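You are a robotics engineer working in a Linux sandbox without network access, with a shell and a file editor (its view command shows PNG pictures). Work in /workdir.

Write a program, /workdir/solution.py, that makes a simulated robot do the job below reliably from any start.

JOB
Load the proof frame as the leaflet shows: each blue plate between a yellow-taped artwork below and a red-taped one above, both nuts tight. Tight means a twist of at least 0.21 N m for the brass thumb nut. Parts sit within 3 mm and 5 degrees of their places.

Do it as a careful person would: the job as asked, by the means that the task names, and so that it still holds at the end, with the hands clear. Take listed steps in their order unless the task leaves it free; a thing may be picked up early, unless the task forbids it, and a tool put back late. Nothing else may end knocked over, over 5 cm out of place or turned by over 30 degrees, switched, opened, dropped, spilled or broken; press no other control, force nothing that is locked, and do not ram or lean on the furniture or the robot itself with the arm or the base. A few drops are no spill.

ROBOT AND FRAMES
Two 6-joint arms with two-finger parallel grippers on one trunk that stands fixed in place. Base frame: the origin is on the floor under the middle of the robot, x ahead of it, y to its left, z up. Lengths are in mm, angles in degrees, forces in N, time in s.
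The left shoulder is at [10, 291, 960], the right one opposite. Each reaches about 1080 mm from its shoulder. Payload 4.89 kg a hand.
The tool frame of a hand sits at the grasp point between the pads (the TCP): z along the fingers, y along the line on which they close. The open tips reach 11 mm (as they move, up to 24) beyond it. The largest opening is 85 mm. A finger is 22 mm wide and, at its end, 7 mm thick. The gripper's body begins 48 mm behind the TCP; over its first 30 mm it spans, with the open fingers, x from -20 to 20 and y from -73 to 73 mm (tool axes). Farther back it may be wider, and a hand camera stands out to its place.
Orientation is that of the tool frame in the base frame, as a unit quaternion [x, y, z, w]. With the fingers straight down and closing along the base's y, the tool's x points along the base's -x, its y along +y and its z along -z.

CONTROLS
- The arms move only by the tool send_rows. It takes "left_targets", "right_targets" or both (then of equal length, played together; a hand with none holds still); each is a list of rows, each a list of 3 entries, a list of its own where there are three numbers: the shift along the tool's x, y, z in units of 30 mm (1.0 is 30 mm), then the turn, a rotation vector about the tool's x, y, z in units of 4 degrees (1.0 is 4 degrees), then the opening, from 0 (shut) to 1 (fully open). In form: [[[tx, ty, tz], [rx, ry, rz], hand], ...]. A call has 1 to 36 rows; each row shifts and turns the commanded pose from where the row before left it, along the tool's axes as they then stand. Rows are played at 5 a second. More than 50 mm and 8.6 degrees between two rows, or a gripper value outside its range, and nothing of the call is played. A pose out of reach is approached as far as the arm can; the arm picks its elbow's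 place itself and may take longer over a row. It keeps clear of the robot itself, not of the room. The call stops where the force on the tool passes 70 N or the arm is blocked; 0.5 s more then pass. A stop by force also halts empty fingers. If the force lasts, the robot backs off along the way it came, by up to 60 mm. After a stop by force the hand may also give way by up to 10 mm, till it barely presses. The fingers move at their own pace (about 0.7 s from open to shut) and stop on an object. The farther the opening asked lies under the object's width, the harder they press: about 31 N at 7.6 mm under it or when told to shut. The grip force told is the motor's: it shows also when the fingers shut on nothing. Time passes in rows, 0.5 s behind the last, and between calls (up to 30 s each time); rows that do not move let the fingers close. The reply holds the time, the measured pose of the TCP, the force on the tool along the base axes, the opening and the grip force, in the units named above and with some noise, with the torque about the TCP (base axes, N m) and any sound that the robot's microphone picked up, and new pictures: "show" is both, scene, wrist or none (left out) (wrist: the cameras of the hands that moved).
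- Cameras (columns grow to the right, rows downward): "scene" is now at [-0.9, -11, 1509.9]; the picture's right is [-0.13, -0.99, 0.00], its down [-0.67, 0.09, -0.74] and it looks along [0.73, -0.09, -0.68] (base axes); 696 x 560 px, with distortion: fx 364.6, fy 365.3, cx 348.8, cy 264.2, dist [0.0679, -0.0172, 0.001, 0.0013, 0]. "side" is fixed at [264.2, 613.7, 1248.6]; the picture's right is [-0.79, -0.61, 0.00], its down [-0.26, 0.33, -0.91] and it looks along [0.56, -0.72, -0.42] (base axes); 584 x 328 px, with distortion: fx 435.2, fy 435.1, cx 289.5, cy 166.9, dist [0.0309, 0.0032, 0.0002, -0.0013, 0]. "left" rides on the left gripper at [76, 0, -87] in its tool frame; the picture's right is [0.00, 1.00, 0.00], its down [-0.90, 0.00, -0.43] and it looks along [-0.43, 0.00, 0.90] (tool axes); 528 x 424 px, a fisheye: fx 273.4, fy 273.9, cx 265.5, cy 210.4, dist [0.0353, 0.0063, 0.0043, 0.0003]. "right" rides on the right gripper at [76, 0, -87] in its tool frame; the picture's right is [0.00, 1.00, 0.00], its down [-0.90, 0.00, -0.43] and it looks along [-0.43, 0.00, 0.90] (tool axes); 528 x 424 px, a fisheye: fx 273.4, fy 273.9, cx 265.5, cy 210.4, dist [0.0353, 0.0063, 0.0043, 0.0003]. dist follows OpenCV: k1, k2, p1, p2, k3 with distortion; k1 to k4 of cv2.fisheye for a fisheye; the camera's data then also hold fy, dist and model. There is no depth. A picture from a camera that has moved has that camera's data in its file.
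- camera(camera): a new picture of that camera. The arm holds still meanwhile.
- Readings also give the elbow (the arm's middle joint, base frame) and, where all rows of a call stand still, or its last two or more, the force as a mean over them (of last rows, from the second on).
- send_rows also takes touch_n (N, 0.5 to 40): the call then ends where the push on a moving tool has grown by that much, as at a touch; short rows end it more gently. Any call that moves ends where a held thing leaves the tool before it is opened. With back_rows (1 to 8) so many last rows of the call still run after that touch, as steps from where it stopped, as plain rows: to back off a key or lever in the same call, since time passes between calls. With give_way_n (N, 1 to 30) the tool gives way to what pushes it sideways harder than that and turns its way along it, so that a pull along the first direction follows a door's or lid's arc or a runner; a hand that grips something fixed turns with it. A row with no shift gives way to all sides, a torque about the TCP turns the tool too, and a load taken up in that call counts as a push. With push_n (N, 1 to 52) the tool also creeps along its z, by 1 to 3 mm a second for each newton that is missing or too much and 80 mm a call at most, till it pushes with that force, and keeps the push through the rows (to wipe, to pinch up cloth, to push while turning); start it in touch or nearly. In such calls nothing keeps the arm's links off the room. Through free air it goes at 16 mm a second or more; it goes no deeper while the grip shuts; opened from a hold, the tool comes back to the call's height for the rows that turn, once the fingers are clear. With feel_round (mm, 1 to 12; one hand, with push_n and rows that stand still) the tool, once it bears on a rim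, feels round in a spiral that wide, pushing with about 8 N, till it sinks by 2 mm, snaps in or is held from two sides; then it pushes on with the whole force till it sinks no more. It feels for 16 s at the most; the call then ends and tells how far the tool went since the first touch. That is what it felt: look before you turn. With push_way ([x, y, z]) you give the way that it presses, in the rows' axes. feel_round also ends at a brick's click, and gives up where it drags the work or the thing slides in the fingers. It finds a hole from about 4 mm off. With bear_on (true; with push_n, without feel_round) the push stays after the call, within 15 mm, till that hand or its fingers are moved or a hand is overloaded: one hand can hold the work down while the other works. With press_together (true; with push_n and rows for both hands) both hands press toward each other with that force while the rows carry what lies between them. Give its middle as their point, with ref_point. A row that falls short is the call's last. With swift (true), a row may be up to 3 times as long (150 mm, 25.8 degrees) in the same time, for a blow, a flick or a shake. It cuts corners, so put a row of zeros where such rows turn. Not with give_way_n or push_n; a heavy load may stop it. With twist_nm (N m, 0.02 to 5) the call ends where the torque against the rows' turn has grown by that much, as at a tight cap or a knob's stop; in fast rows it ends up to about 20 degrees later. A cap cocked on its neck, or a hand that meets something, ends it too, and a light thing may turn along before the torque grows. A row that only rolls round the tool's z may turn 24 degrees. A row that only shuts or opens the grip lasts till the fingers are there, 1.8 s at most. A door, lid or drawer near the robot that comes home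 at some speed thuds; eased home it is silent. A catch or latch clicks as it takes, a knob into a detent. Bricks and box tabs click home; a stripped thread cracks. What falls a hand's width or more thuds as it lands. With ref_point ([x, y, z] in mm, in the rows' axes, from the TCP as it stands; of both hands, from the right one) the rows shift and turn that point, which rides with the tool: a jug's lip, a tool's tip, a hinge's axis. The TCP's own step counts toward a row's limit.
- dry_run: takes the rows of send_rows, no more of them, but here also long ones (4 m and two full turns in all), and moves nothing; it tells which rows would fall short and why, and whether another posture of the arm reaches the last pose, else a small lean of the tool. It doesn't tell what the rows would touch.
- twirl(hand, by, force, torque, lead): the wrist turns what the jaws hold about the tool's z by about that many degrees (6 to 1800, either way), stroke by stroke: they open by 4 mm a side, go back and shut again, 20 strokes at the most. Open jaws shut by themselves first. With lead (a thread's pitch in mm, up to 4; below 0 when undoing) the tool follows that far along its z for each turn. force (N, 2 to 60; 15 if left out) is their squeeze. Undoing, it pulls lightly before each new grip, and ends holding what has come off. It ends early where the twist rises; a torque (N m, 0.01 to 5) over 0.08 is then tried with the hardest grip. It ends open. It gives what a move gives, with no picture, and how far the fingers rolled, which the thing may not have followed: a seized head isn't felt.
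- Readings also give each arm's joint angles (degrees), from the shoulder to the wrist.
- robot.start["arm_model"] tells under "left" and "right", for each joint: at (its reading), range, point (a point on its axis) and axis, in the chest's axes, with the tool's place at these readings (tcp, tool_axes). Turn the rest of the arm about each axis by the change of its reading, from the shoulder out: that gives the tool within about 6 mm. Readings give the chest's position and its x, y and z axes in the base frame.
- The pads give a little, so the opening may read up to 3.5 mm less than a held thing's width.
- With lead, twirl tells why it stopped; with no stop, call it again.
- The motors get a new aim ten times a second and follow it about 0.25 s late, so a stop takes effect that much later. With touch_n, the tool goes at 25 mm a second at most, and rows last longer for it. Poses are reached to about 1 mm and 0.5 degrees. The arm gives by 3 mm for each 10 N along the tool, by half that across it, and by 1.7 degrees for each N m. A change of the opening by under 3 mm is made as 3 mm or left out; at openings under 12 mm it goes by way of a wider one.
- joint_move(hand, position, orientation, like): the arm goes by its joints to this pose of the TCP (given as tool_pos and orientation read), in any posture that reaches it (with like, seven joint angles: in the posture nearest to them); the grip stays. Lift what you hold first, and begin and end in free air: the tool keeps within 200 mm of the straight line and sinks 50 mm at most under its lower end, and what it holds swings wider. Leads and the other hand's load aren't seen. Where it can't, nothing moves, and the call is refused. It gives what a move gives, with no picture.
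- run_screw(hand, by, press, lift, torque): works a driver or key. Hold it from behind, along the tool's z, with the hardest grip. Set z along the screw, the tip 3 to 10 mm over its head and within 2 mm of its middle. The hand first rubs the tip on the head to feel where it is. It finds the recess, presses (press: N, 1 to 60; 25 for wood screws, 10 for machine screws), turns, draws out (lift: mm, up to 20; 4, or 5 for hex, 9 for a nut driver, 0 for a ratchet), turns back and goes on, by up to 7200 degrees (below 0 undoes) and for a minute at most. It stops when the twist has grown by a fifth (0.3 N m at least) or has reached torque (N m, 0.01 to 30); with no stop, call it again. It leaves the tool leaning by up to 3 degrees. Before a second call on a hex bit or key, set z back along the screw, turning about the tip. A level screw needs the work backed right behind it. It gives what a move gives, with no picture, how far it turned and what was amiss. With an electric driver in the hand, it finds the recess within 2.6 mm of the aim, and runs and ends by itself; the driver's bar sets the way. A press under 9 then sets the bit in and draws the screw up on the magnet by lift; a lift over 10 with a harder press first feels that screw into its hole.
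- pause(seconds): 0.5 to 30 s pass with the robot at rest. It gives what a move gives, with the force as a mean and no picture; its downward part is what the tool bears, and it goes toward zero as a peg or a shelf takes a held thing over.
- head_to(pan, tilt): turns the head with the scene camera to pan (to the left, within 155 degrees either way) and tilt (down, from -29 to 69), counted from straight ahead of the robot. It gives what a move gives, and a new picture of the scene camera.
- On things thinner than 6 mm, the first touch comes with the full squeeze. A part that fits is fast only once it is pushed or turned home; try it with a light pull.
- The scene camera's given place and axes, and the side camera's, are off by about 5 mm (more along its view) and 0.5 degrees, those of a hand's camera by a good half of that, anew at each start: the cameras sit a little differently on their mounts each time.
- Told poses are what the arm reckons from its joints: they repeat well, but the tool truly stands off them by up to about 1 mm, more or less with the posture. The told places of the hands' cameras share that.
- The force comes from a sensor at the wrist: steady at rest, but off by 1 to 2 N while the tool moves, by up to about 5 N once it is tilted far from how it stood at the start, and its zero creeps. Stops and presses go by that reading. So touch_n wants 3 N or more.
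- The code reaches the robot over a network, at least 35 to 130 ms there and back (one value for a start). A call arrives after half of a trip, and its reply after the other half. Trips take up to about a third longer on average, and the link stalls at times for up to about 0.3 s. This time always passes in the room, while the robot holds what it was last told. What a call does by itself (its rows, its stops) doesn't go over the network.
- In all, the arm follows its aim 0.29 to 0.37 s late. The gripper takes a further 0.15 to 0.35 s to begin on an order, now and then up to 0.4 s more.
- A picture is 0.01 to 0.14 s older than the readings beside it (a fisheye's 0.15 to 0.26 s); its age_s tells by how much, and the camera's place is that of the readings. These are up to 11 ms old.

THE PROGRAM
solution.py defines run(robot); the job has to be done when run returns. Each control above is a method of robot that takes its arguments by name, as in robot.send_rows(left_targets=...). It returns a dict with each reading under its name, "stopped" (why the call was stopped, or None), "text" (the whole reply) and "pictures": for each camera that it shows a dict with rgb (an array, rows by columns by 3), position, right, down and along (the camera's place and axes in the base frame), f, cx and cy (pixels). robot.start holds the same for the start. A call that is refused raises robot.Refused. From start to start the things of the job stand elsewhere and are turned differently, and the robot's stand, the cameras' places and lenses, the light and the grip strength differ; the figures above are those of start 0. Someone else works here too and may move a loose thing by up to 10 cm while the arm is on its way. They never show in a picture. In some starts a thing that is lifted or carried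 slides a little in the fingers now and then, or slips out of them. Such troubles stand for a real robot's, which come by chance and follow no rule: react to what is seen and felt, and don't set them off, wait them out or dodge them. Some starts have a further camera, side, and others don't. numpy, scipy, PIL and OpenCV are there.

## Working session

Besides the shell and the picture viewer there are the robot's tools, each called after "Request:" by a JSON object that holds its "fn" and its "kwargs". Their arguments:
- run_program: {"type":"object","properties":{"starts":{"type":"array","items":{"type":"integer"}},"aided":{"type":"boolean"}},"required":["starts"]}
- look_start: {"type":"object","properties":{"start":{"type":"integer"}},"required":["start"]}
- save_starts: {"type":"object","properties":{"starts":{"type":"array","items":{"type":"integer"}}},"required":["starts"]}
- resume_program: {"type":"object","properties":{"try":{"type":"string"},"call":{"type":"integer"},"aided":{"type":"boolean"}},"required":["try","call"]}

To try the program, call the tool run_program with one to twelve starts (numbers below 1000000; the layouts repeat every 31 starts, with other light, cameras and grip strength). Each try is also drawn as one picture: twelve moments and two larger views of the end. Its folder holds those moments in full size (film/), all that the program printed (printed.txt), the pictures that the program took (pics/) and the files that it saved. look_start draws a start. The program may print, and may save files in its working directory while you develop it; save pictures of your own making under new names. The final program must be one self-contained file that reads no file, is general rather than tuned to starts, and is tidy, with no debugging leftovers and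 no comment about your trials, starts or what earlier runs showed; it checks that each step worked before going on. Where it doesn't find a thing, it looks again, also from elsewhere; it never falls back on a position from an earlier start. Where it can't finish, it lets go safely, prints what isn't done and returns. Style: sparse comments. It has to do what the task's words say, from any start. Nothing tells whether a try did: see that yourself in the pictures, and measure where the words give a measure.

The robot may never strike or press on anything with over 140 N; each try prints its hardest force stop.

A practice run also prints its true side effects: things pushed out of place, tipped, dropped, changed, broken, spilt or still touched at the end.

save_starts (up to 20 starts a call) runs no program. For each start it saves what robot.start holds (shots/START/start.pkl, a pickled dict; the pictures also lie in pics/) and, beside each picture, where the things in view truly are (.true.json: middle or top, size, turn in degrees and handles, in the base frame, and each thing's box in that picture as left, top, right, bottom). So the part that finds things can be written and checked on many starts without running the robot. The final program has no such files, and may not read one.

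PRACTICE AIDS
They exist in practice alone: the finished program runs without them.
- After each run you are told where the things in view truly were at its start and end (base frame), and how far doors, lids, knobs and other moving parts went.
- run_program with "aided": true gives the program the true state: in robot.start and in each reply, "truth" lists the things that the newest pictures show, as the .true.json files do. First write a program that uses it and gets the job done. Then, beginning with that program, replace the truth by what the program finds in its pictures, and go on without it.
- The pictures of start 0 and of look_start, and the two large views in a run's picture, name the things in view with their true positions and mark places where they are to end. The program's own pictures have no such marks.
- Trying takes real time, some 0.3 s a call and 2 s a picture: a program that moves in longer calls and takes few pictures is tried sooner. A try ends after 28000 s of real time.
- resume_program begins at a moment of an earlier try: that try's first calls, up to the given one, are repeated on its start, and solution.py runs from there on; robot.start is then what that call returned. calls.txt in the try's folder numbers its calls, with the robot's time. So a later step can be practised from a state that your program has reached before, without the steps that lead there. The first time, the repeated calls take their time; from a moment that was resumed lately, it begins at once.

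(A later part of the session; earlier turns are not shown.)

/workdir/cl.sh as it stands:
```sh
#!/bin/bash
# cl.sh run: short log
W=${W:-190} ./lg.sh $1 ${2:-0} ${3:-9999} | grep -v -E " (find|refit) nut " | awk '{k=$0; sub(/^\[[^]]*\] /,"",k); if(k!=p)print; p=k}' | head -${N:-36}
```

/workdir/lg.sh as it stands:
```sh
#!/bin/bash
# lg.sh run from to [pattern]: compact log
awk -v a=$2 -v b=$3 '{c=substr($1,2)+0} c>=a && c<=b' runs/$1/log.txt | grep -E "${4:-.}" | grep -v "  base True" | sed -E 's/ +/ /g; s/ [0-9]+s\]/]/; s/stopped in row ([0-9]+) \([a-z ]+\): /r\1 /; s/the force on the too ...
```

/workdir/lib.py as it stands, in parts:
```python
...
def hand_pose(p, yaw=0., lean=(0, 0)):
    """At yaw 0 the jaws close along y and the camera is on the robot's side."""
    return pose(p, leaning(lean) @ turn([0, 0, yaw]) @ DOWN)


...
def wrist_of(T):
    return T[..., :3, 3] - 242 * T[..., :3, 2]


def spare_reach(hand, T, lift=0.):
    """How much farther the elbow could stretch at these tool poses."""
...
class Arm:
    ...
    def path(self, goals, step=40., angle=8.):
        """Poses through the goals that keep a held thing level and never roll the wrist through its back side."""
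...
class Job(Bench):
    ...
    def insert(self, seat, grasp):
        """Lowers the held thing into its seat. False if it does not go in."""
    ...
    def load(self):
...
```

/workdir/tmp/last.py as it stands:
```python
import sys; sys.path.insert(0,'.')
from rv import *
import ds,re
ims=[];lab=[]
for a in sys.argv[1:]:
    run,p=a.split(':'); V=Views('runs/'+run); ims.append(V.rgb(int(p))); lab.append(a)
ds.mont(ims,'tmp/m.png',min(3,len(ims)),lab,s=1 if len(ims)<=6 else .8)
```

Request:
{"fn": "run_program", "kwargs": {"starts": [220,228,232,233,234,235,236,237,239,240,242,244]}}

```text
start 220: the program ran to its end; ended at 1092 s after 381 calls; force stops 0; side effects: none; picture: runs/076_start220/film.png
truly, at the start (base frame, mm): proof frame base middle [833.0, -79.0, 771.0], turned -93.0 degrees; yellow-taped lower artwork middle [695.0, 176.0, 753.0], turned -86.0 degrees; red-taped upper artwork middle [1019.0, 221.0, 741.0], turned -125.0 degrees; small blue test plate middle [805.0, 247.0, 754.0], turned -89.0 degrees; register pin middle [700.0, 77.0, 757.0], turned -90.0 degrees; register pin middle [700.0, 32.0, 757.0], turned -90.0 degrees; yellow-taped lower artwork middle [933.0, -449.0, 755.0], turned -81.0 degrees; red-taped upper artwork middle [824.0, -378.0, 753.0], turned -87.0 degrees; small blue test plate middle [666.0, -448.0, 754.0], turned -91.0 degrees; register pin middle [700.0, -13.0, 757.0], turned -90.0 degrees; register pin middle [700.0, -58.0, 757.0], turned -90.0 degrees; orange light meter middle [660.0, -17.0, 750.0], turned 157.0 degrees; clear pressure lid middle [940.0, -100.0, 758.0], turned -90.0 degrees; brass thumb nut middle [655.0, -86.0, 747.0], turned -79.0 degrees; brass thumb nut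 middle [673.0, -284.0, 747.0], turned 84.0 degrees
truly, at the end (base frame, mm): proof frame base middle [833.0, -79.0, 771.0], turned -93.0 degrees; yellow-taped lower artwork middle [838.0, 15.0, 770.0], turned -94.0 degrees; red-taped upper artwork middle [838.0, 15.0, 774.0], turned -93.0 degrees; small blue test plate middle [839.0, 15.0, 772.0], turned -94.0 degrees; register pin middle [858.0, 75.0, 770.0], turned -3.0 degrees; register pin middle [851.0, -46.0, 770.0], turned -49.0 degrees; yellow-taped lower artwork middle [827.0, -174.0, 770.0], turned -93.0 degrees; red-taped upper artwork middle [828.0, -173.0, 774.0], turned -93.0 degrees; small blue test plate middle [827.0, -174.0, 772.0], turned -93.0 degrees; register pin middle [846.0, -114.0, 770.0], turned -138.0 degrees; register pin middle [839.0, -236.0, 770.0], turned 176.0 degrees; orange light meter middle [833.0, -80.0, 763.0], turned -117.0 degrees; clear pressure lid middle [832.0, -79.0, 780.0], turned -94.0 degrees; brass thumb nut middle [844.0, 102.0, 792.0], turned -95.0 degrees; brass thumb nut middle [822.0, -261.0, 792.0], turned 67.0 degrees
The frame is loaded and both nuts are tight.

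start 228: the program ran to its end; ended at 1156 s after 379 calls; force stops 0; side effects: none; picture: runs/076_start228/film.png
truly, at the start (base frame, mm): proof frame base middle [821.0, -279.0, 771.0], turned -94.0 degrees; yellow-taped lower artwork middle [745.0, 67.0, 755.0], turned -88.0 degrees; red-taped upper artwork middle [991.0, 59.0, 741.0], turned -92.0 degrees; small blue test plate middle [820.0, 70.0, 754.0], turned -88.0 degrees; register pin middle [700.0, -73.0, 757.0], turned -90.0 degrees; register pin middle [700.0, -118.0, 757.0], turned -90.0 degrees; yellow-taped lower artwork middle [976.0, -563.0, 741.0], turned -90.0 degrees; red-taped upper artwork middle [860.0, -600.0, 755.0], turned -91.0 degrees; small blue test plate middle [673.0, -561.0, 754.0], turned -101.0 degrees; register pin middle [700.0, -163.0, 757.0], turned -90.0 degrees; register pin middle [700.0, -208.0, 757.0], turned -90.0 degrees; orange light meter middle [647.0, -332.0, 750.0], turned -5.0 degrees; clear pressure lid middle [940.0, -250.0, 758.0], turned -90.0 degrees; brass thumb nut middle [712.0, -330.0, 747.0], turned -94.0 degrees; brass thumb nut middle [668.0, -412.0, 747.0], turned 158.0 degrees
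truly, at the end (base frame, mm): proof frame base middle [821.0, -279.0, 771.0], turned -94.0 degrees; yellow-taped lower artwork middle [828.0, -185.0, 770.0], turned -94.0 degrees; red-taped upper artwork middle [827.0, -185.0, 774.0], turned -94.0 degrees; small blue test plate middle [828.0, -185.0, 772.0], turned -94.0 degrees; register pin middle [848.0, -125.0, 770.0], turned -39.0 degrees; register pin middle [839.0, -246.0, 770.0], turned -49.0 degrees; yellow-taped lower artwork middle [814.0, -373.0, 770.0], turned -94.0 degrees; red-taped upper artwork middle [814.0, -374.0, 774.0], turned -94.0 degrees; small blue test plate middle [814.0, -373.0, 772.0], turned -94.0 degrees; register pin middle [834.0, -314.0, 770.0], turned -140.0 degrees; register pin middle [825.0, -436.0, 770.0], turned 176.0 degrees; orange light meter middle [821.0, -279.0, 763.0], turned 80.0 degrees; clear pressure lid middle [821.0, -278.0, 780.0], turned -94.0 degrees; brass thumb nut middle [834.0, -97.0, 792.0], turned -145.0 degrees; brass thumb nut middle [808.0, -461.0, 792.0], turned 141.0 degrees; red mesh tin middle [755.0, 590.0, 749.0], turned -90.0 degrees
The frame is loaded and both nuts are tight.

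start 232: the program ran to its end; ended at 2070 s after 987 calls; force stops 0; side effects: none; picture: runs/076_start232/film.png
truly, at the start (base frame, mm): proof frame base middle [816.0, -275.0, 771.0], turned 93.0 degrees; yellow-taped lower artwork middle [726.0, 70.0, 755.0], turned -87.0 degrees; red-taped upper artwork middle [1001.0, 101.0, 741.0], turned -93.0 degrees; small blue test plate middle [818.0, 69.0, 754.0], turned -92.0 degrees; register pin middle [700.0, -73.0, 757.0], turned -90.0 degrees; register pin middle [700.0, -118.0, 757.0], turned -90.0 degrees; yellow-taped lower artwork middle [1023.0, -567.0, 741.0], turned -72.0 degrees; red-taped upper artwork middle [792.0, -569.0, 755.0], turned -93.0 degrees; small blue test plate middle [689.0, -573.0, 754.0], turned -87.0 degrees; register pin middle [700.0, -163.0, 757.0], turned -90.0 degrees; register pin middle [700.0, -208.0, 757.0], turned -90.0 degrees; orange light meter middle [669.0, -258.0, 750.0], turned -91.0 degrees; clear pressure lid middle [940.0, -250.0, 758.0], turned -90.0 degrees; brass thumb nut middle [687.0, -310.0, 747.0], turned -50.0 degrees; brass thumb nut middle [671.0, -373.0, 747.0], turned -72.0 degrees
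truly, at the end (base frame, mm): proof frame base middle [816.0, -275.0, 771.0], turned 93.0 degrees; yellow-taped lower artwork middle [726.0, 70.0, 755.0], turned -87.0 degrees; red-taped upper artwork middle [1001.0, 101.0, 741.0], turned -93.0 degrees; small blue test plate middle [818.0, 69.0, 754.0], turned -92.0 degrees; register pin middle [792.0, -120.0, 770.0], turned 4.0 degrees; register pin middle [799.0, -242.0, 770.0], turned -132.0 degrees; yellow-taped lower artwork middle [1023.0, -567.0, 741.0], turned -72.0 degrees; red-taped upper artwork middle [792.0, -569.0, 755.0], turned -93.0 degrees; small blue test plate middle [689.0, -573.0, 754.0], turned -87.0 degrees; register pin middle [802.0, -310.0, 770.0], turned -42.0 degrees; register pin middle [808.0, -432.0, 770.0], turned -162.0 degrees; orange light meter middle [816.0, -275.0, 763.0], turned -178.0 degrees; clear pressure lid middle [940.0, -250.0, 758.0], turned -90.0 degrees; brass thumb nut middle [687.0, -310.0, 747.0], turned -50.0 degrees; brass thumb nut middle [671.0, -373.0, 747.0], turned -72.0 degrees; red mesh tin middle [755.0, 590.0, 749.0], turned -90.0 degrees
Trying again: the right arm stopped in row 1 (right hand): the held thing left the tool; the commanded pose is now the measured one
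Trying again: the grip missed the register pin
Trying again: a register pin is nowhere in sight
Trying again: the register pin is not where it was
Trying again: the grip missed the register pin
Trying again: the grip missed the register pin
Trying again: the register pin is not where it was
Trying again: a register pin is nowhere in sight
Trying again: a register pin is nowhere in sight
Trying again: the grip missed the register pin
Trying again: a register pin is nowhere in sight
Trying again: a register pin is nowhere in sight
Trying again: the grip missed the register pin
Trying again: a register pin is nowhere in sight
Trying again: a register pin is nowhere in sight
Trying again: a register pin is nowhere in sight
Stopped: a register pin would not go into its seat
Not done: 1 x register pin, 2 x yellow-taped artwork, 2 x blue plate, 2 x red-taped artwork, 1 x lid, 2 x thumb nut, tightening 2 x thumb nut

start 233: the program ran to its end; ended at 1519 s after 569 calls; force stops 0; side effects: none; picture: runs/076_start233/film.png
truly, at the start (base frame, mm): proof frame base middle [841.0, -130.0, 771.0], turned -91.0 degrees; yellow-taped lower artwork middle [705.0, 185.0, 755.0], turned -90.0 degrees; red-taped upper artwork middle [952.0, 209.0, 753.0], turned -87.0 degrees; small blue test plate middle [822.0, 203.0, 754.0], turned -95.0 degrees; register pin middle [700.0, 27.0, 757.0], turned -90.0 degrees; register pin middle [700.0, -18.0, 757.0], turned -90.0 degrees; yellow-taped lower artwork middle [926.0, -467.0, 755.0], turned -86.0 degrees; red-taped upper artwork middle [815.0, -497.0, 755.0], turned -88.0 degrees; small blue test plate middle [713.0, -465.0, 754.0], turned -95.0 degrees; register pin middle [700.0, -63.0, 757.0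], turned -90.0 degrees; register pin middle [700.0, -108.0, 757.0], turned -90.0 degrees; orange light meter middle [733.0, -356.0, 750.0], turned 102.0 degrees; clear pressure lid middle [940.0, -150.0, 758.0], turned -90.0 degrees; brass thumb nut middle [741.0, -201.0, 747.0], turned -81.0 degrees; brass thumb nut middle [652.0, -272.0, 747.0], turned -105.0 degrees
truly, at the end (base frame, mm): proof frame base middle [839.0, -126.0, 771.0], turned -89.0 degrees; yellow-taped lower artwork middle [838.0, -32.0, 770.0], turned -89.0 degrees; red-taped upper artwork middle [838.0, -32.0, 774.0], turned -89.0 degrees; small blue test plate middle [838.0, -32.0, 772.0], turned -89.0 degrees; register pin middle [853.0, 30.0, 770.0], turned -179.0 degrees; register pin middle [854.0, -92.0, 770.0], turned 30.0 degrees; yellow-taped lower artwork middle [839.0, -221.0, 770.0], turned -89.0 degrees; red-taped upper artwork middle [840.0, -221.0, 774.0], turned -90.0 degrees; small blue test plate middle [840.0, -221.0, 772.0], turned -90.0 degrees; register pin middle [855.0, -160.0, 770.0], turned -135.0 degrees; register pin middle [856.0, -282.0, 770.0], turned -180.0 degrees; orange light meter middle [839.0, -126.0, 763.0], turned -167.0 degrees; clear pressure lid middle [839.0, -125.0, 780.0], turned -89.0 degrees; brass thumb nut middle [837.0, 56.0, 792.0], turned -90.0 degrees; brass thumb nut middle [840.0, -308.0, 792.0], turned 94.0 degrees; red mesh tin middle [755.0, 690.0, 749.0], turned -90.0 degrees
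Trying again: the right arm stopped in row 11 (right hand): the held thing left the tool; the commanded pose is now the measured one
Trying again: there is no safe way to take the register pin
Trying again: the right arm stopped in row 2 (right hand): the held thing left the tool; the commanded pose is now the measured one
The frame is loaded and both nuts are tight.

start 234: the program ran to its end; ended at 1534 s after 454 calls; force stops 0; side effects: none; picture: runs/076_start234/film.png
truly, at the start (base frame, mm): proof frame base middle [835.0, -161.0, 771.0], turned -91.0 degrees; yellow-taped lower artwork middle [717.0, 205.0, 755.0], turned -89.0 degrees; red-taped upper artwork middle [922.0, 206.0, 755.0], turned -84.0 degrees; small blue test plate middle [804.0, 202.0, 754.0], turned -87.0 degrees; register pin middle [700.0, 27.0, 757.0], turned -90.0 degrees; register pin middle [700.0, -18.0, 757.0], turned -90.0 degrees; yellow-taped lower artwork middle [987.0, -491.0, 741.0], turned -105.0 degrees; red-taped upper artwork middle [840.0, -501.0, 755.0], turned -96.0 degrees; small blue test plate middle [718.0, -469.0, 754.0], turned -94.0 degrees; register pin middle [700.0, -63.0, 757.0], turned -90.0 degrees; register pin middle [700.0, -108.0, 757.0], turned -90.0 degrees; orange light meter middle [645.0, 30.0, 750.0], turned -79.0 degrees; clear pressure lid middle [940.0, -150.0, 758.0], turned -90.0 degrees; brass thumb nut middle [718.0, -210.0, 747.0], turned 40.0 degrees; brass thumb nut middle [670.0, -268.0, 747.0], turned 69.0 degrees
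truly, at the end (base frame, mm): proof frame base middle [835.0, -161.0, 771.0], turned -91.0 degrees; yellow-taped lower artwork middle [838.0, -66.0, 770.0], turned -91.0 degrees; red-taped upper artwork middle [838.0, -66.0, 774.0], turned -91.0 degrees; small blue test plate middle [838.0, -66.0, 772.0], turned -91.0 degrees; register pin middle [854.0, -5.0, 770.0], turned -1.0 degrees; register pin middle [852.0, -127.0, 770.0], turned -46.0 degrees; yellow-taped lower artwork middle [834.0, -256.0, 770.0], turned -91.0 degrees; red-taped upper artwork middle [834.0, -256.0, 774.0], turned -91.0 degrees; small blue test plate middle [834.0, -256.0, 772.0], turned -91.0 degrees; register pin middle [850.0, -195.0, 770.0], turned -136.0 degrees; register pin middle [848.0, -317.0, 770.0], turned -16.0 degrees; orange light meter middle [835.0, -161.0, 763.0], turned 10.0 degrees; clear pressure lid middle [836.0, -161.0, 780.0], turned -91.0 degrees; brass thumb nut middle [839.0, 21.0, 792.0], turned 25.0 degrees; brass thumb nut middle [832.0, -343.0, 792.0], turned 54.0 degrees; red mesh tin middle [755.0, 690.0, 749.0], turned -90.0 degrees
Trying again: the right arm stopped in row 2 (right hand): the force on the tool changed by as much as was asked; the commanded pose now lies on the row's line, as far along as the tool got
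Trying again: the right arm stopped in row 2 (right hand): the force on the tool changed by as much as was asked; the commanded pose now lies on the row's line, as far along as the tool got
Trying again: something is in the way of the fingers
Trying again: something is in the way of the fingers
The frame is loaded and both nuts are tight.

start 235: the program ran to its end; ended at 1111 s after 380 calls; force stops 0; side effects: none; picture: runs/076_start235/film.png
truly, at the start (base frame, mm): proof frame base middle [835.0, -187.0, 771.0], turned -89.0 degrees; yellow-taped lower artwork middle [697.0, 200.0, 755.0], turned -88.0 degrees; red-taped upper artwork middle [1003.0, 185.0, 741.0], turned -72.0 degrees; small blue test plate middle [788.0, 169.0, 754.0], turned -87.0 degrees; register pin middle [700.0, 27.0, 757.0], turned -90.0 degrees; register pin middle [700.0, -18.0, 757.0], turned -90.0 degrees; yellow-taped lower artwork middle [954.0, -507.0, 753.0], turned -101.0 degrees; red-taped upper artwork middle [756.0, -498.0, 755.0], turned -92.0 degrees; small blue test plate middle [676.0, -507.0, 754.0], turned -88.0 degrees; register pin middle [700.0, -63.0, 757.0], turned -90.0 degrees; register pin middle [700.0, -108.0, 757.0], turned -90.0 degrees; orange light meter middle [698.0, -168.0, 750.0], turned 83.0 degrees; clear pressure lid middle [940.0, -150.0, 758.0], turned -90.0 degrees; brass thumb nut middle [701.0, -268.0, 747.0], turned -109.0 degrees; brass thumb nut middle [677.0, -373.0, 747.0], turned 95.0 degrees
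truly, at the end (base frame, mm): proof frame base middle [835.0, -187.0, 771.0], turned -89.0 degrees; yellow-taped lower artwork middle [834.0, -92.0, 770.0], turned -90.0 degrees; red-taped upper artwork middle [834.0, -92.0, 774.0], turned -89.0 degrees; small blue test plate middle [834.0, -93.0, 772.0], turned -90.0 degrees; register pin middle [849.0, -31.0, 770.0], turned -180.0 degrees; register pin middle [851.0, -153.0, 770.0], turned -44.0 degrees; yellow-taped lower artwork middle [837.0, -281.0, 770.0], turned -89.0 degrees; red-taped upper artwork middle [837.0, -282.0, 774.0], turned -89.0 degrees; small blue test plate middle [837.0, -281.0, 772.0], turned -89.0 degrees; register pin middle [852.0, -221.0, 770.0], turned -134.0 degrees; register pin middle [853.0, -343.0, 770.0], turned 0.0 degrees; orange light meter middle [835.0, -187.0, 763.0], turned -7.0 degrees; clear pressure lid middle [836.0, -186.0, 780.0], turned -89.0 degrees; brass thumb nut middle [833.0, -5.0, 792.0], turned -121.0 degrees; brass thumb nut middle [838.0, -369.0, 792.0], turned 88.0 degrees; red mesh tin middle [755.0, 690.0, 749.0], turned -90.0 degrees
Trying again: the right arm stopped in row 2 (right hand): the held thing left the tool; the commanded pose is now the measured one
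The frame is loaded and both nuts are tight.

start 236: the program ran to its end; ended at 1140 s after 370 calls; force stops 0; side effects: none; picture: runs/076_start236/film.png
truly, at the start (base frame, mm): proof frame base middle [841.0, -243.0, 771.0], turned -91.0 degrees; yellow-taped lower artwork middle [705.0, 135.0, 755.0], turned -90.0 degrees; red-taped upper artwork middle [973.0, 146.0, 751.0], turned -68.0 degrees; small blue test plate middle [797.0, 152.0, 754.0], turned -85.0 degrees; register pin middle [700.0, -23.0, 757.0], turned -90.0 degrees; register pin middle [700.0, -68.0, 757.0], turned -90.0 degrees; yellow-taped lower artwork middle [951.0, -550.0, 753.0], turned -83.0 degrees; red-taped upper artwork middle [803.0, -555.0, 755.0], turned -93.0 degrees; small blue test plate middle [721.0, -549.0, 754.0], turned -90.0 degrees; register pin middle [700.0, -113.0, 757.0], turned -90.0 degrees; register pin middle [700.0, -158.0, 757.0], turned -90.0 degrees; orange light meter middle [737.0, 24.0, 750.0], turned 62.0 degrees; clear pressure lid middle [940.0, -200.0, 758.0], turned -90.0 degrees; brass thumb nut middle [749.0, -311.0, 747.0], turned -47.0 degrees; brass thumb nut middle [670.0, -327.0, 747.0], turned -59.0 degrees
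truly, at the end (base frame, mm): proof frame base middle [841.0, -243.0, 771.0], turned -91.0 degrees; yellow-taped lower artwork middle [843.0, -149.0, 770.0], turned -91.0 degrees; red-taped upper artwork middle [844.0, -148.0, 774.0], turned -91.0 degrees; small blue test plate middle [844.0, -148.0, 772.0], turned -91.0 degrees; register pin middle [861.0, -88.0, 770.0], turned -166.0 degrees; register pin middle [858.0, -210.0, 770.0], turned -46.0 degrees; yellow-taped lower artwork middle [839.0, -338.0, 770.0], turned -91.0 degrees; red-taped upper artwork middle [839.0, -338.0, 774.0], turned -91.0 degrees; small blue test plate middle [839.0, -338.0, 772.0], turned -91.0 degrees; register pin middle [856.0, -278.0, 770.0], turned -136.0 degrees; register pin middle [854.0, -400.0, 770.0], turned -16.0 degrees; orange light meter middle [840.0, -243.0, 763.0], turned 151.0 degrees; clear pressure lid middle [842.0, -244.0, 780.0], turned -91.0 degrees; brass thumb nut middle [845.0, -61.0, 792.0], turned -61.0 degrees; brass thumb nut middle [837.0, -425.0, 792.0], turned -73.0 degrees; red mesh tin middle [755.0, 640.0, 749.0], turned -90.0 degrees
The frame is loaded and both nuts are tight.

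start 237: the program ran to its end; ended at 1113 s after 373 calls; force stops 0; side effects: none; picture: runs/076_start237/film.png
truly, at the start (base frame, mm): proof frame base middle [837.0, -117.0, 771.0], turned -87.0 degrees; yellow-taped lower artwork middle [695.0, 203.0, 755.0], turned -97.0 degrees; red-taped upper artwork middle [1011.0, 189.0, 741.0], turned -96.0 degrees; small blue test plate middle [808.0, 200.0, 754.0], turned -92.0 degrees; register pin middle [700.0, 27.0, 757.0], turned -90.0 degrees; register pin middle [700.0, -18.0, 757.0], turned -90.0 degrees; yellow-taped lower artwork middle [955.0, -493.0, 752.0], turned -85.0 degrees; red-taped upper artwork middle [799.0, -498.0, 755.0], turned -88.0 degrees; small blue test plate middle [699.0, -472.0, 754.0], turned -90.0 degrees; register pin middle [700.0, -63.0, 757.0], turned -90.0 degrees; register pin middle [700.0, -108.0, 757.0], turned -90.0 degrees; orange light meter middle [656.0, -106.0, 750.0], turned 143.0 degrees; clear pressure lid middle [940.0, -150.0, 758.0], turned -90.0 degrees; brass thumb nut middle [728.0, -160.0, 747.0], turned -164.0 degrees; brass thumb nut middle [676.0, -217.0, 747.0], turned -68.0 degrees
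truly, at the end (base frame, mm): proof frame base middle [837.0, -117.0, 771.0], turned -87.0 degrees; yellow-taped lower artwork middle [833.0, -22.0, 770.0], turned -87.0 degrees; red-taped upper artwork middle [833.0, -22.0, 774.0], turned -87.0 degrees; small blue test plate middle [832.0, -23.0, 772.0], turned -87.0 degrees; register pin middle [845.0, 40.0, 770.0], turned -162.0 degrees; register pin middle [852.0, -82.0, 770.0], turned -42.0 degrees; yellow-taped lower artwork middle [843.0, -212.0, 770.0], turned -87.0 degrees; red-taped upper artwork middle [843.0, -212.0, 774.0], turned -87.0 degrees; small blue test plate middle [843.0, -212.0, 772.0], turned -87.0 degrees; register pin middle [855.0, -150.0, 770.0], turned -131.0 degrees; register pin middle [862.0, -272.0, 770.0], turned -177.0 degrees; orange light meter middle [838.0, -117.0, 763.0], turned 56.0 degrees; clear pressure lid middle [838.0, -117.0, 780.0], turned -87.0 degrees; brass thumb nut middle [828.0, 65.0, 792.0], turned -176.0 degrees; brass thumb nut middle [847.0, -299.0, 792.0], turned -82.0 degrees; red mesh tin middle [755.0, 690.0, 749.0], turned -90.0 degrees
The frame is loaded and both nuts are tight.

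start 239: the program ran to its end; ended at 1227 s after 409 calls; force stops 0; side effects: none; picture: runs/076_start239/film.png
truly, at the start (base frame, mm): proof frame base middle [834.0, -175.0, 771.0], turned -93.0 degrees; yellow-taped lower artwork middle [685.0, 200.0, 755.0], turned -91.0 degrees; red-taped upper artwork middle [1005.0, 191.0, 741.0], turned -120.0 degrees; small blue test plate middle [817.0, 167.0, 754.0], turned -88.0 degrees; register pin middle [700.0, 27.0, 757.0], turned -90.0 degrees; register pin middle [700.0, -18.0, 757.0], turned -90.0 degrees; yellow-taped lower artwork middle [957.0, -503.0, 752.0], turned -95.0 degrees; red-taped upper artwork middle [794.0, -468.0, 755.0], turned -90.0 degrees; small blue test plate middle [699.0, -502.0, 754.0], turned -94.0 degrees; register pin middle [700.0, -63.0, 757.0], turned -90.0 degrees; register pin middle [700.0, -108.0, 757.0], turned -90.0 degrees; orange light meter middle [725.0, -186.0, 750.0], turned 162.0 degrees; clear pressure lid middle [940.0, -150.0, 758.0], turned -90.0 degrees; brass thumb nut middle [664.0, -188.0, 747.0], turned -46.0 degrees; brass thumb nut middle [720.0, -378.0, 747.0], turned 93.0 degrees
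truly, at the end (base frame, mm): proof frame base middle [834.0, -175.0, 771.0], turned -93.0 degrees; yellow-taped lower artwork middle [839.0, -80.0, 770.0], turned -93.0 degrees; red-taped upper artwork middle [839.0, -80.0, 774.0], turned -93.0 degrees; small blue test plate middle [839.0, -81.0, 772.0], turned -93.0 degrees; register pin middle [858.0, -20.0, 770.0], turned -168.0 degrees; register pin middle [851.0, -142.0, 770.0], turned -48.0 degrees; yellow-taped lower artwork middle [828.0, -269.0, 770.0], turned -93.0 degrees; red-taped upper artwork middle [828.0, -269.0, 774.0], turned -93.0 degrees; small blue test plate middle [828.0, -270.0, 772.0], turned -93.0 degrees; register pin middle [847.0, -210.0, 770.0], turned -138.0 degrees; register pin middle [841.0, -331.0, 770.0], turned 177.0 degrees; orange light meter middle [834.0, -175.0, 763.0], turned -111.0 degrees; clear pressure lid middle [834.0, -174.0, 780.0], turned -93.0 degrees; brass thumb nut middle [844.0, 7.0, 792.0], turned -63.0 degrees; brass thumb nut middle [824.0, -357.0, 792.0], turned 82.0 degrees; red mesh tin middle [755.0, 690.0, 749.0], turned -90.0 degrees
The frame is loaded and both nuts are tight.

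start 240: the program ran to its end; ended at 1358 s after 415 calls; force stops 0; side effects: none; picture: runs/076_start240/film.png
truly, at the start (base frame, mm): proof frame base middle [862.0, -118.0, 771.0], turned -88.0 degrees; yellow-taped lower artwork middle [755.0, 215.0, 755.0], turned -92.0 degrees; red-taped upper artwork middle [1051.0, 215.0, 741.0], turned -98.0 degrees; small blue test plate middle [856.0, 218.0, 754.0], turned -94.0 degrees; register pin middle [750.0, 77.0, 757.0], turned -90.0 degrees; register pin middle [750.0, 32.0, 757.0], turned -90.0 degrees; yellow-taped lower artwork middle [935.0, -418.0, 755.0], turned -96.0 degrees; red-taped upper artwork middle [852.0, -416.0, 755.0], turned -90.0 degrees; small blue test plate middle [776.0, -456.0, 754.0], turned -89.0 degrees; register pin middle [750.0, -13.0, 757.0], turned -90.0 degrees; register pin middle [750.0, -58.0, 757.0], turned -90.0 degrees; orange light meter middle [699.0, -318.0, 750.0], turned -50.0 degrees; clear pressure lid middle [990.0, -100.0, 758.0], turned -90.0 degrees; brass thumb nut middle [765.0, -106.0, 747.0], turned 10.0 degrees; brass thumb nut middle [712.0, -207.0, 747.0], turned -74.0 degrees
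truly, at the end (base frame, mm): proof frame base middle [862.0, -119.0, 771.0], turned -88.0 degrees; yellow-taped lower artwork middle [858.0, -24.0, 770.0], turned -88.0 degrees; red-taped upper artwork middle [858.0, -24.0, 774.0], turned -88.0 degrees; small blue test plate middle [859.0, -24.0, 772.0], turned -88.0 degrees; register pin middle [872.0, 38.0, 770.0], turned 2.0 degrees; register pin middle [876.0, -84.0, 770.0], turned -43.0 degrees; yellow-taped lower artwork middle [865.0, -213.0, 770.0], turned -88.0 degrees; red-taped upper artwork middle [864.0, -213.0, 774.0], turned -88.0 degrees; small blue test plate middle [865.0, -213.0, 772.0], turned -88.0 degrees; register pin middle [879.0, -152.0, 770.0], turned -133.0 degrees; register pin middle [882.0, -274.0, 770.0], turned -178.0 degrees; orange light meter middle [862.0, -118.0, 763.0], turned -138.0 degrees; clear pressure lid middle [862.0, -119.0, 780.0], turned -88.0 degrees; brass thumb nut middle [856.0, 63.0, 792.0], turned 31.0 degrees; brass thumb nut middle [867.0, -300.0, 792.0], turned -84.0 degrees
Trying again: something is in the way of the fingers
Trying again: the left arm stopped in row 4 (left hand): the force on the tool changed by as much as was asked; the commanded pose now lies on the row's line, as far along as the tool got
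Trying again: something is in the way of the fingers
The frame is loaded and both nuts are tight.

start 242: the program ran to its end; ended at 1112 s after 377 calls; force stops 0; side effects: none; picture: runs/076_start242/film.png
truly, at the start (base frame, mm): proof frame base middle [825.0, -159.0, 771.0], turned -97.0 degrees; yellow-taped lower artwork middle [662.0, 150.0, 754.0], turned -88.0 degrees; red-taped upper artwork middle [925.0, 203.0, 755.0], turned -88.0 degrees; small blue test plate middle [790.0, 198.0, 754.0], turned -88.0 degrees; register pin middle [700.0, 27.0, 757.0], turned -90.0 degrees; register pin middle [700.0, -18.0, 757.0], turned -90.0 degrees; yellow-taped lower artwork middle [956.0, -496.0, 752.0], turned -79.0 degrees; red-taped upper artwork middle [780.0, -506.0, 755.0], turned -90.0 degrees; small blue test plate middle [672.0, -501.0, 754.0], turned -85.0 degrees; register pin middle [700.0, -63.0, 757.0], turned -90.0 degrees; register pin middle [700.0, -108.0, 757.0], turned -90.0 degrees; orange light meter middle [668.0, -163.0, 750.0], turned -12.0 degrees; clear pressure lid middle [940.0, -150.0, 758.0], turned -90.0 degrees; brass thumb nut middle [669.0, -215.0, 747.0], turned 6.0 degrees; brass thumb nut middle [697.0, -301.0, 747.0], turned -102.0 degrees
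truly, at the end (base frame, mm): proof frame base middle [824.0, -159.0, 771.0], turned -97.0 degrees; yellow-taped lower artwork middle [835.0, -64.0, 770.0], turned -97.0 degrees; red-taped upper artwork middle [836.0, -64.0, 774.0], turned -97.0 degrees; small blue test plate middle [836.0, -64.0, 772.0], turned -97.0 degrees; register pin middle [859.0, -5.0, 770.0], turned -7.0 degrees; register pin middle [844.0, -127.0, 770.0], turned -52.0 degrees; yellow-taped lower artwork middle [813.0, -253.0, 770.0], turned -97.0 degrees; red-taped upper artwork middle [813.0, -253.0, 774.0], turned -97.0 degrees; small blue test plate middle [813.0, -253.0, 772.0], turned -97.0 degrees; register pin middle [836.0, -194.0, 770.0], turned -142.0 degrees; register pin middle [821.0, -315.0, 770.0], turned -22.0 degrees; orange light meter middle [824.0, -159.0, 763.0], turned 27.0 degrees; clear pressure lid middle [825.0, -158.0, 780.0], turned -97.0 degrees; brass thumb nut middle [846.0, 22.0, 792.0], turned -18.0 degrees; brass thumb nut middle [802.0, -339.0, 792.0], turned -123.0 degrees; red mesh tin middle [755.0, 690.0, 749.0], turned -90.0 degrees
Trying again: the grip missed the thumb nut
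The frame is loaded and both nuts are tight.

start 244: the program ran to its end; ended at 1156 s after 389 calls; force stops 0; side effects: none; picture: runs/076_start244/film.png
truly, at the start (base frame, mm): proof frame base middle [801.0, -166.0, 771.0], turned -90.0 degrees; yellow-taped lower artwork middle [702.0, 205.0, 755.0], turned -89.0 degrees; red-taped upper artwork middle [988.0, 148.0, 741.0], turned -101.0 degrees; small blue test plate middle [788.0, 171.0, 754.0], turned -91.0 degrees; register pin middle [700.0, 27.0, 757.0], turned -90.0 degrees; register pin middle [700.0, -18.0, 757.0], turned -90.0 degrees; yellow-taped lower artwork middle [927.0, -503.0, 755.0], turned -87.0 degrees; red-taped upper artwork middle [805.0, -485.0, 755.0], turned -90.0 degrees; small blue test plate middle [700.0, -467.0, 754.0], turned -89.0 degrees; register pin middle [700.0, -63.0, 757.0], turned -90.0 degrees; register pin middle [700.0, -108.0, 757.0], turned -90.0 degrees; orange light meter middle [686.0, 69.0, 750.0], turned -178.0 degrees; clear pressure lid middle [940.0, -150.0, 758.0], turned -90.0 degrees; brass thumb nut middle [672.0, -255.0, 747.0], turned -83.0 degrees; brass thumb nut middle [710.0, -314.0, 747.0], turned 23.0 degrees
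truly, at the end (base frame, mm): proof frame base middle [801.0, -166.0, 771.0], turned -90.0 degrees; yellow-taped lower artwork middle [800.0, -71.0, 770.0], turned -90.0 degrees; red-taped upper artwork middle [800.0, -71.0, 774.0], turned -90.0 degrees; small blue test plate middle [800.0, -71.0, 772.0], turned -90.0 degrees; register pin middle [816.0, -10.0, 770.0], turned 178.0 degrees; register pin middle [816.0, -132.0, 770.0], turned -45.0 degrees; yellow-taped lower artwork middle [801.0, -261.0, 770.0], turned -89.0 degrees; red-taped upper artwork middle [801.0, -261.0, 774.0], turned -90.0 degrees; small blue test plate middle [801.0, -260.0, 772.0], turned -90.0 degrees; register pin middle [817.0, -200.0, 770.0], turned -134.0 degrees; register pin middle [817.0, -322.0, 770.0], turned -15.0 degrees; orange light meter middle [801.0, -166.0, 763.0], turned 138.0 degrees; clear pressure lid middle [801.0, -165.0, 780.0], turned -90.0 degrees; brass thumb nut middle [799.0, 16.0, 792.0], turned -93.0 degrees; brass thumb nut middle [802.0, -348.0, 792.0], turned 10.0 degrees; red mesh tin middle [755.0, 690.0, 749.0], turned -90.0 degrees
Trying again: the left arm stopped in row 10 (left hand): the held thing left the tool; the commanded pose is now the measured one
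The frame is loaded and both nuts are tight.
```

```bash
cd /workdir; L=$(grep "TROUBLE" runs/076_start232/log.txt | head -1 | sed 's/\[//; s/ .*//'); N=42 ./cl.sh 076_start232 $((L-16)) 9999 | grep -v "find base" | cut -c1-190
```

```text
[109 p34] lies_right pin True [ 0.4 -0.2 -0.2]
[109 p34] == bring pin
[109 p34] plan pin [700.1 -72.6 740 ] y90.1 t0 -> right c18 [700.1 -72.6 783 ] y0 l[0 0] o25 hold[ 0 0 43] goal [ 792.4 -120.1 753 ] y78 t0 end [ 792.4 -120.1 796 ] y78 l[0 0]
[111 p35] refit holder [ 699.5 -139.4 740 ] y89.8 t0 d [0.7 0.7 0 ] [ 0 0 -0.3] 0.99
[111 p35] plan pin [699.8 -71.9 740 ] y89.8 t0 -> right c18 [699.8 -71.9 783 ] y0 l[0 0] o25 hold[ 0 0 43] goal [ 792.4 -120.1 753 ] y78 t0 end [ 792.4 -120.1 796 ] y78 l[0 0]
[116 p35] weight pin 1.2
[118 p36] took pin op 8 hold [ 0 0 42.7]
[123 p37] {'touch_n': 4.5} [792.5, -120.1, 808.2] F [-0.6, 0.7, 4.8] op 4.8 r13 touch
[124 p37] {'push_n': 9, 'feel_round': 3.5} [791.1, -120.7, 811.1] F [-0.5, 0.4, 2.3] op 0 r6 it sank and bears again, or is held from two sides
[125 p37] {} [791.4, -120.8, 828.2] F [0.2, 0.9, -0.9] op 0 r1 the held thing left the tool
[125 p37] TROUBLE the right arm r1 the held thing left the tool
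[125 p37] RECOVER
[129 p38] find_base [ 816.3 -275.4 740 ] y92.9 t0.0
[131 p39] find yellow ['[728 71.3 753.6] y-86.6 t0.6 s1.00']
[131 p39] refit yellow [728 71.3 753.7] y-86.6 t0.6 d [-1.1 2.1 -0.8] [-0.7 0.1 -0.2] 1.0
[131 p39] find blue ['[819.9 69.6 754.5] y-91.8 t0.4 s1.00']
[131 p39] refit blue [819.9 69.6 754.6] y-91.8 t0.4 d [-0.7 1.8 0.9] [ 0.6 -0.6 -0.3] 1.0
[131 p39] == bring pin
[131 p39] SWEEP ('pin',)
[133 p40] refit holder [ 700.2 -139.8 740 ] y89.9 t0 d [-0.4 -0.7 0 ] [0 0 0.1] 1.0
[133 p40] count_pins 0
[135 p41] find blue ['[ 689.1 -573.9 751.1] y-87.2 t0.2 s1.00']
[135 p41] find red ['[ 792.7 -570.3 752.6] y-92.7 t0.6 s0.94']
[137 p42] find yellow ['[1021.7 -567.8 742.5] y-72.1 t0.7 s1.00']
[137 p42] find blue ['[ 689.2 -573.6 751.8] y-87.2 t0.7 s1.00']
[137 p42] refit blue [ 689.2 -573.6 751.8] y-87.2 t0.7 d [ 0.9 -0.1 -0.3] [0.2 0.5 0 ] 1.0
[137 p42] find red ['[ 792.7 -569.9 753.1] y-92.8 t0.1 s1.00']
[137 p42] refit red [ 792.7 -569.9 753.1] y-92.8 t0.1 d [-0.4 0 0.5] [-0.7 -0.1 -0.1] 1.0
[139 p43] find yellow ['[1023.8 -567.3 740.5] y-71.8 t0.2 s1.00']
[139 p43] refit yellow [1024 -567.3 740.2] y-71.8 t0.2 d [-0.5 -0.1 0.8] [0.2 0.1 0.2] 1.0
[139 p43] find blue ['[ 689.4 -572.7 752.4] y-87.1 t0.5 s1.00']
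[139 p43] refit blue [ 689.4 -572.7 752.3] y-87.1 t0.4 d [-0.9 0.2 0.6] [-0.9 0 0 ] 1.0
[139 p43] find red ['[ 792.7 -569.2 753.5] y-92.8 t0.3 s1.00']
[139 p43] refit red [ 792.7 -569.2 753.4] y-92.8 t0.3 d [-0.7 0 0.3] [ 0.3 -0.1 0 ] 1.0
[141 p44] find yellow ['[1024.2 -567.5 739.3] y-72.1 t0.1 s1.00']
[141 p44] find blue ['[ 689.1 -572 751.6] y-87 t1.2 s1.00', '[ 660.1 -598.9 820.1] y179.9 t32.8 s0.75']
[141 p44] find red ['[ 792.7 -568.8 752.4] y-92.8 t0.7 s1.00']
[141 p44] refit red [ 792.7 -568.8 752.4] y-92.8 t0.7 d [-0.4 -0.1 -1.1] [ 0.3 -0.3 0 ] 1.0
[144 p45] find yellow ['[1028.1 -572.8 736.5] y-72.1 t0.9 s0.98']
[144 p45] refit blue [ 688.9 -575 753 ] y-87.1 t0.2 d [ 2.3 -0.6 -0.2] [0.2 0.2 0 ] 0.95
[144 p45] refit red [ 792.5 -571.2 753.6] y-92.8 t0.4 d [ 2.4 -0.1 0.4] [-0.2 0.2 0 ] 0.95
```

```bash
cd /workdir; for r in 234 240; do echo $r; W=170 ./lg.sh 076_start$r 100 450 "PUSH|NO PLAN|TROUBLE|touch_n': (6|5|12)\}" | awk '{k=$0; sub(/^\[[^]]*\] /,"",k); if(k!=p)print; p=k}' | head -30; done; cat src/c_round.py | sed -n '/^def is_filled/,/^def [a-z_]*(/p' | head -30; grep -n "def is_filled" src/*
```

```text
234
[127 p38] PUSH-DRAG yellow [ 987.9 -491.9 739 ] y-105.5 t0.3 -> right [ 988.8 -488 768.9] y-40 l[-29.1 24.4] goal [1000.9 -499.4 740.4] y-105.5 t0.0
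[129 p39] PUSH-DRAG yellow [ 987.5 -491.3 739.5] y-105.3 t0.1 -> right [ 991.2 -489.8 769.5] y-40 l[-23 19.3] goal [1002.5 -491.3 740.4] y-105.3 t0.0
[138 p40] PUSH yellow [1002.4 -491.6 739.3] y-105.1 t0.1 -> right [1052.6 -444.3 766.5] y-35 l[-24.5 17.2] goal [ 985.5 -490.1 740.4] y-82.4 t0.0
[140 p40] {'touch_n': 6} [1053.3, -444.1, 829.6] F [0.2, 1, 0.5] op 0 r2 touch
[140 p40] TROUBLE the right arm r2 touch
[146 p42] PUSH yellow [1002.4 -491.2 739.2] y-105.1 t0.1 -> right [1052.7 -443.9 766.5] y-35 l[-24.5 17.3] goal [ 985.5 -489.7 740.4] y-82.5 t0.0
[148 p43] PUSH yellow [1002.6 -491.3 739.2] y-105.1 t0.2 -> right [1052.8 -443.9 766.5] y-35 l[-24.5 17.3] goal [ 985.7 -489.7 740.4] y-82.5 t0.0
[150 p43] {'touch_n': 6} [1053.1, -443.7, 820.6] F [0.5, 0.8, 0] op 0 r2 touch
[150 p43] TROUBLE the right arm r2 touch
[156 p45] PUSH yellow [1002.6 -491.6 739 ] y-105.2 t0.3 -> right [1052.9 -444.4 766.5] y-35 l[-24.5 17.3] goal [ 985.7 -490.1 740.4] y-82.5 t0.0
[158 p46] PUSH yellow [1002.5 -491.5 739.5] y-105.1 t0.3 -> right [1052.8 -444.2 766.5] y-35 l[-24.5 17.3] goal [ 985.6 -490 740.4] y-82.5 t0.0
[161 p46] {'touch_n': 5} [1052.5, -444.3, 785.4] F [-0.7, 0.6, 0.9] op 0 r7 touch
[161 p46] TROUBLE something is in the way of the fingers
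[167 p48] PUSH yellow [1002.6 -491.6 739 ] y-105.2 t0.2 -> right [1045.5 -471.3 766.5] y-35 l[-24.5 17.3] goal [ 984.5 -488.4 740.4] y-92.5 t0.0
[169 p49] PUSH yellow [1002.5 -491.7 739.2] y-105.2 t0.3 -> right [1045.4 -471.4 766.5] y-35 l[-24.5 17.3] goal [ 984.4 -488.5 740.4] y-92.5 t0.0
[178 p50] PUSH-DRAG yellow [ 980.8 -487 739.1] y-99.2 t0.3 -> right [ 981.8 -483.1 768.9] y-40 l[-29.1 24.4] goal [ 980.8 -502 740.4] y-99.2 t0.0
[187 p51] PUSH yellow [ 980.6 -502.1 739.2] y-99.4 t0.4 -> right [ 983.3 -574.2 764.5] y101 l[-8.8 47.2] goal [ 980.9 -453.6 740.4] y-79.3 t0.0
[196 p52] PUSH-DRAG yellow [ 974.4 -455.2 739.3] y-86.6 t0.3 -> right [ 980.9 -456 769.6] y-40 l[-16.9 14.1] goal [ 981.9 -442.2 740.4] y-86.6 t0.0
[205 p53] PUSH yellow [ 982.5 -442.2 739.8] y-86.5 t0.3 -> right [1008.9 -382.5 765.9] y3 l[-37.9 -2.3] goal [ 978.2 -442.6 740.4] y-80.9 t0.0
[208 p53] {'touch_n': 5} [1009, -382.1, 798.3] F [0.3, 0, -0.3] op 0 r3 touch
[208 p53] TROUBLE something is in the way of the fingers
[214 p55] PUSH yellow [ 982.9 -442.1 739.3] y-86.5 t0.7 -> right [1020.7 -410.2 766.6] y-17 l[-21.1 6.3] goal [ 975.6 -442.7 740.4] y-81.5 t0.0
[216 p56] PUSH-DRAG yellow [ 982.6 -442.1 739.5] y-86.5 t0.3 -> right [ 980.6 -390.3 768.9] y-40 l[-29.1 24.4] goal [ 982.6 -547.1 740.4] y-86.5 t0.0
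240
[209 p54] PUSH-DRAG red [1050.2 213.3 739.9] y-98.6 t0.2 -> left [1048.9 213.3 769.7] y-0 l[-30 0] goal [1050.2 303.3 740.6] y-98.6 t0.0
[211 p55] PUSH-DRAG red [1050.4 213.7 740.2] y-98.5 t0.1 -> left [1049 213.7 769.7] y-0 l[-30 0] goal [1050.4 303.7 740.6] y-98.5 t0.0
[220 p56] PUSH-DRAG red [1050.7 301.5 740.2] y-98.6 t0.1 -> left [1053 301.5 769.8] y0 l[-22 0] goal [1050.7 316.5 740.6] y-98.6 t0.0
[229 p57] PUSH red [1050.8 314.1 740.4] y-98 t0.3 -> left [1088.6 367.4 766.2] y-8 l[-37.6 5.3] goal [1027.8 311.6 740.6] y-66.8 t0.0
[232 p57] {'touch_n': 5} [1088.1, 368, 791.6] F [-2.1, 0.1, -0.5] op 0 r4 touch
[232 p57] TROUBLE something is in the way of the fingers
[238 p59] PUSH red [1050.4 313.8 740.4] y-98.3 t0.5 -> left [1091.5 368.5 766.2] y-28 l[-33.5 18 ] goal [1027.3 311.5 740.6] y-67.2 t0.0
[240 p60] PUSH red [1051.1 314 740.4] y-98 t0.3 -> left [1091.9 368.9 766.2] y-28 l[-33.6 17.8] goal [1028.1 311.5 740.6] y-66.8 t0.0
[242 p60] {'touch_n': 6} [1091.8, 368.6, 804.2] F [-2.5, 0.2, -0.6] op 0 r4 touch
[242 p60] TROUBLE the left arm r4 touch
[248 p62] PUSH red [1050.8 314.1 740.3] y-98 t0.2 -> left [1091.7 368.9 766.2] y-28 l[-33.5 17.9] goal [1027.8 311.6 740.6] y-66.9 t0.0
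[250 p63] PUSH red [1050.8 313.9 740.3] y-98 t0.2 -> left [1091.6 368.7 766.2] y-28 l[-33.5 17.9] goal [1027.7 311.4 740.6] y-66.9 t0.0
[253 p63] {'touch_n': 5} [1091.1, 368.7, 796.5] F [-3.6, -0.1, -0.2] op 0 r4 touch
[253 p63] TROUBLE something is in the way of the fingers
[259 p65] PUSH red [1050.9 314 740 ] y-98.1 t0.2 -> left [1091.3 364.7 766.2] y12 l[-37.2 -7.8] goal [1027.9 311.5 740.6] y-66.9 t0.0
[261 p66] PUSH red [1050.8 314 740.3] y-98 t0.2 -> left [1091.1 364.9 766.2] y12 l[-37.2 -7.9] goal [1027.8 311.6 740.6] y-66.9 t0.0
def is_filled(view, T):
    """Whether a pin stands in the dark hole whose mouth is at T. It hides the hole's bright far rim."""
    x, y, _ = T[:3, 3] - view.T[:3, 3]
    T = flat(*T[:3, 3], np.degrees(np.arctan2(y, x)))
    inside = np.vstack([circle(0, 0, 0, r, DARK, count=n)[:, :3] for r, n in ((1.2, 6), (2.8, 12))])
    hole, _ = view.colours(apply(T, inside))
    rim, _ = view.colours(apply(T, circle(0, 0, 0, 5.5, DARK, count=9, span=(-40, 50))[:, :3]))
    return np.median(hole) > .56 * np.percentile(rim, 25)
src/c_round.py:163:def is_filled(view, T):
```

```bash
cd /workdir; python - <<'E'
import sys; sys.path.insert(0,'.')
from t_plan import *
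for h,p,y,l,t in [('right',(1053.3,-444.1,829.6),-35,(-24.5,17.2),1),('right',(1052.5,-444.3,785.4),-35,(-24.5,17.2),1),('right',(1045.4,-471.4,785),-35,(-24.5,17.2),0),('right',(1009,-382.1,798.3),3,(-37.9,-2.3),1),
 ('left',(1088.1,368,791.6),-8,(-37.6,5.3),1),('left',(1091.8,368.6,804),-28,(-33.6,17.8),1),('left',(1091,365,790),12,(-37.2,-7.8),0),('left',(1021.3,310.9,781),1,(-22,-.4),1),('left',(1023.3,310.2,796),-19,(-20.8,7.1),1),('left',(1023.3,311,790),21,(-20.5,-7.9),0)]:
    T=hand_pose(p,y,l); print(h,p,t,round(float(spare_reach(h,T))),wrist_of(T).round())
import json,glob
seen={}
for k in (17,23,29,30):
  for f in glob.glob(f'shots/{k}/pics/*.true.json'):
    d=json.load(open(f)); d=d['things'] if isinstance(d,dict) else d
    for t in d:
        if not any(w in t['name'] for w in ('artwork','plate','pin','nut','meter','base')): seen[k,t['name']]={a:t[a] for a in t if a in('centre','size','yaw','tilt')}
for k,v in seen.items(): print(k,v)
E
grep -n -A22 "^def gripper_blocks" src/b_view.py; grep -A4 "^def tip_length" src/b_view.py; W=170 ./lg.sh 076_start234 216 450 "PUSH|plan yel|NO PLAN|TROUBLE" | head -6;  python tmp/last.py 076_start234:40 076_start234:53 076_start240:57
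```

```text
right (1053.3, -444.1, 829.6) 1 15 [ 954. -375. 1039.]
right (1052.5, -444.3, 785.4) 1 17 [ 954. -375.  995.]
right (1045.4, -471.4, 785) 0 24 [ 947. -402.  995.]
right (1009, -382.1, 798.3) 1 101 [ 860. -391.  989.]
left (1088.1, 368, 791.6) 1 20 [941. 389. 982.]
left (1091.8, 368.6, 804) 1 7 [960. 438. 995.]
left (1091, 365, 790) 0 11 [945. 334. 981.]
left (1021.3, 310.9, 781) 1 37 [ 931.  309. 1005.]
left (1023.3, 310.2, 796) 1 34 [ 938.  339. 1020.]
left (1023.3, 311, 790) 0 25 [ 939.  278. 1014.]
(17, 'clear pressure lid') {'centre': [940.0, -150.0, 758.0], 'size': [394.0, 56.0, 8.0], 'yaw': -90.0, 'tilt': 0}
(23, 'clear pressure lid') {'centre': [990.0, -100.0, 758.0], 'size': [394.0, 56.0, 8.0], 'yaw': -90.0, 'tilt': 0}
(29, 'clear pressure lid') {'centre': [940.0, -150.0, 758.0], 'size': [394.0, 56.0, 8.0], 'yaw': -90.0, 'tilt': 0}
(30, 'clear pressure lid') {'centre': [940.0, -150.0, 758.0], 'size': [394.0, 56.0, 8.0], 'yaw': -90.0, 'tilt': 0}
(30, 'proof frame leaflet') {'centre': [1086.0, -150.0, 873.0], 'size': [420.0, 193.0, 265.0], 'yaw': -90.0, 'tilt': 0}
9:def gripper_blocks(opening):
10-    """The gripper as blocks (the four corners of one end, then of the other) in the tool frame."""
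11-    tip, w = tip_length(opening), opening / 2
12-
13-    def block(*levels):
14-        return [(sx * x, y, z) for x, ys, z in levels for sx in (-1, 1) for y in ys]
15-
16-    blocks = [block((15, (-38, 38), -56), (37, (-38, 38), -70)), block((37, (-38, 38), -70), (38, (-42, 42), -140))]
17-    for s in (-1, 1):
18-        blocks.append(block((11, (s * w, s * (w + 7)), tip), (11, (s * w, s * (w + 7)), tip - 18)))
19-        blocks.append(block((11, (s * w, s * (w + 7)), tip - 18), (14, (s * w, s * (w + 22)), tip - 40)))
20-        blocks.append(block((16, (s * (w + 1), s * (w + 24)), tip - 41), (20, (s * 10, s * (45 + w * .6)), -66)))
21-    return [np.array(b, float) for b in blocks]
22-
23-
24-class View:
25-    """A picture, the pose of its camera and the pixels that show the room."""
26-
27-    def __init__(self, picture, tool=None, mount=None, opening=85):
28-        self.f = np.array([picture['f'], picture['fy']])
29-        self.centre = np.array([picture['cx'], picture['cy']])
30-        self.dist = np.array(picture['dist'], float)
31-        self.fisheye = picture['model'] == 'fisheye'
def tip_length(opening):
    """How far the fingertips reach beyond the TCP."""
    return np.interp(opening, [0, 15, 29, 40, 56, 70, 85], [23.8, 24.2, 23.5, 22.5, 19.8, 16.2, 10.9])


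[216 p56] PUSH-DRAG yellow [ 982.6 -442.1 739.5] y-86.5 t0.3 -> right [ 980.6 -390.3 768.9] y-40 l[-29.1 24.4] goal [ 982.6 -547.1 740.4] y-86.5 t0.0
[225 p57] plan yellow [ 982 -545 739.5] y-86.4 t0.1 -> right c82 [ 982.2 -549.5 762.9] y94 l[-2.2 34.9] o70 hold[ 4.5 0 23.4] goal [ 759.6 -485 754.4] y-90.1 t0 end [ 759
[246 p61] plan yellow [717.5 204.9 754.4] y-88.8 t0.4 -> right c26 [717.7 197.9 768 ] y91 l[0 0] o70 hold[ 7 0.1 13.6] goal [837.2 -65.8 769.4] y-91.2 t0 end [837.1 -72.8
[249 p62] plan yellow [716.8 204.9 754.2] y-88.9 t0.9 -> right c27 [716.9 197.9 767.6] y91 l[0 0] o70 hold[ 7 0.2 13.4] goal [837.2 -65.8 769.4] y-91.2 t0 end [837.2 -72.
```

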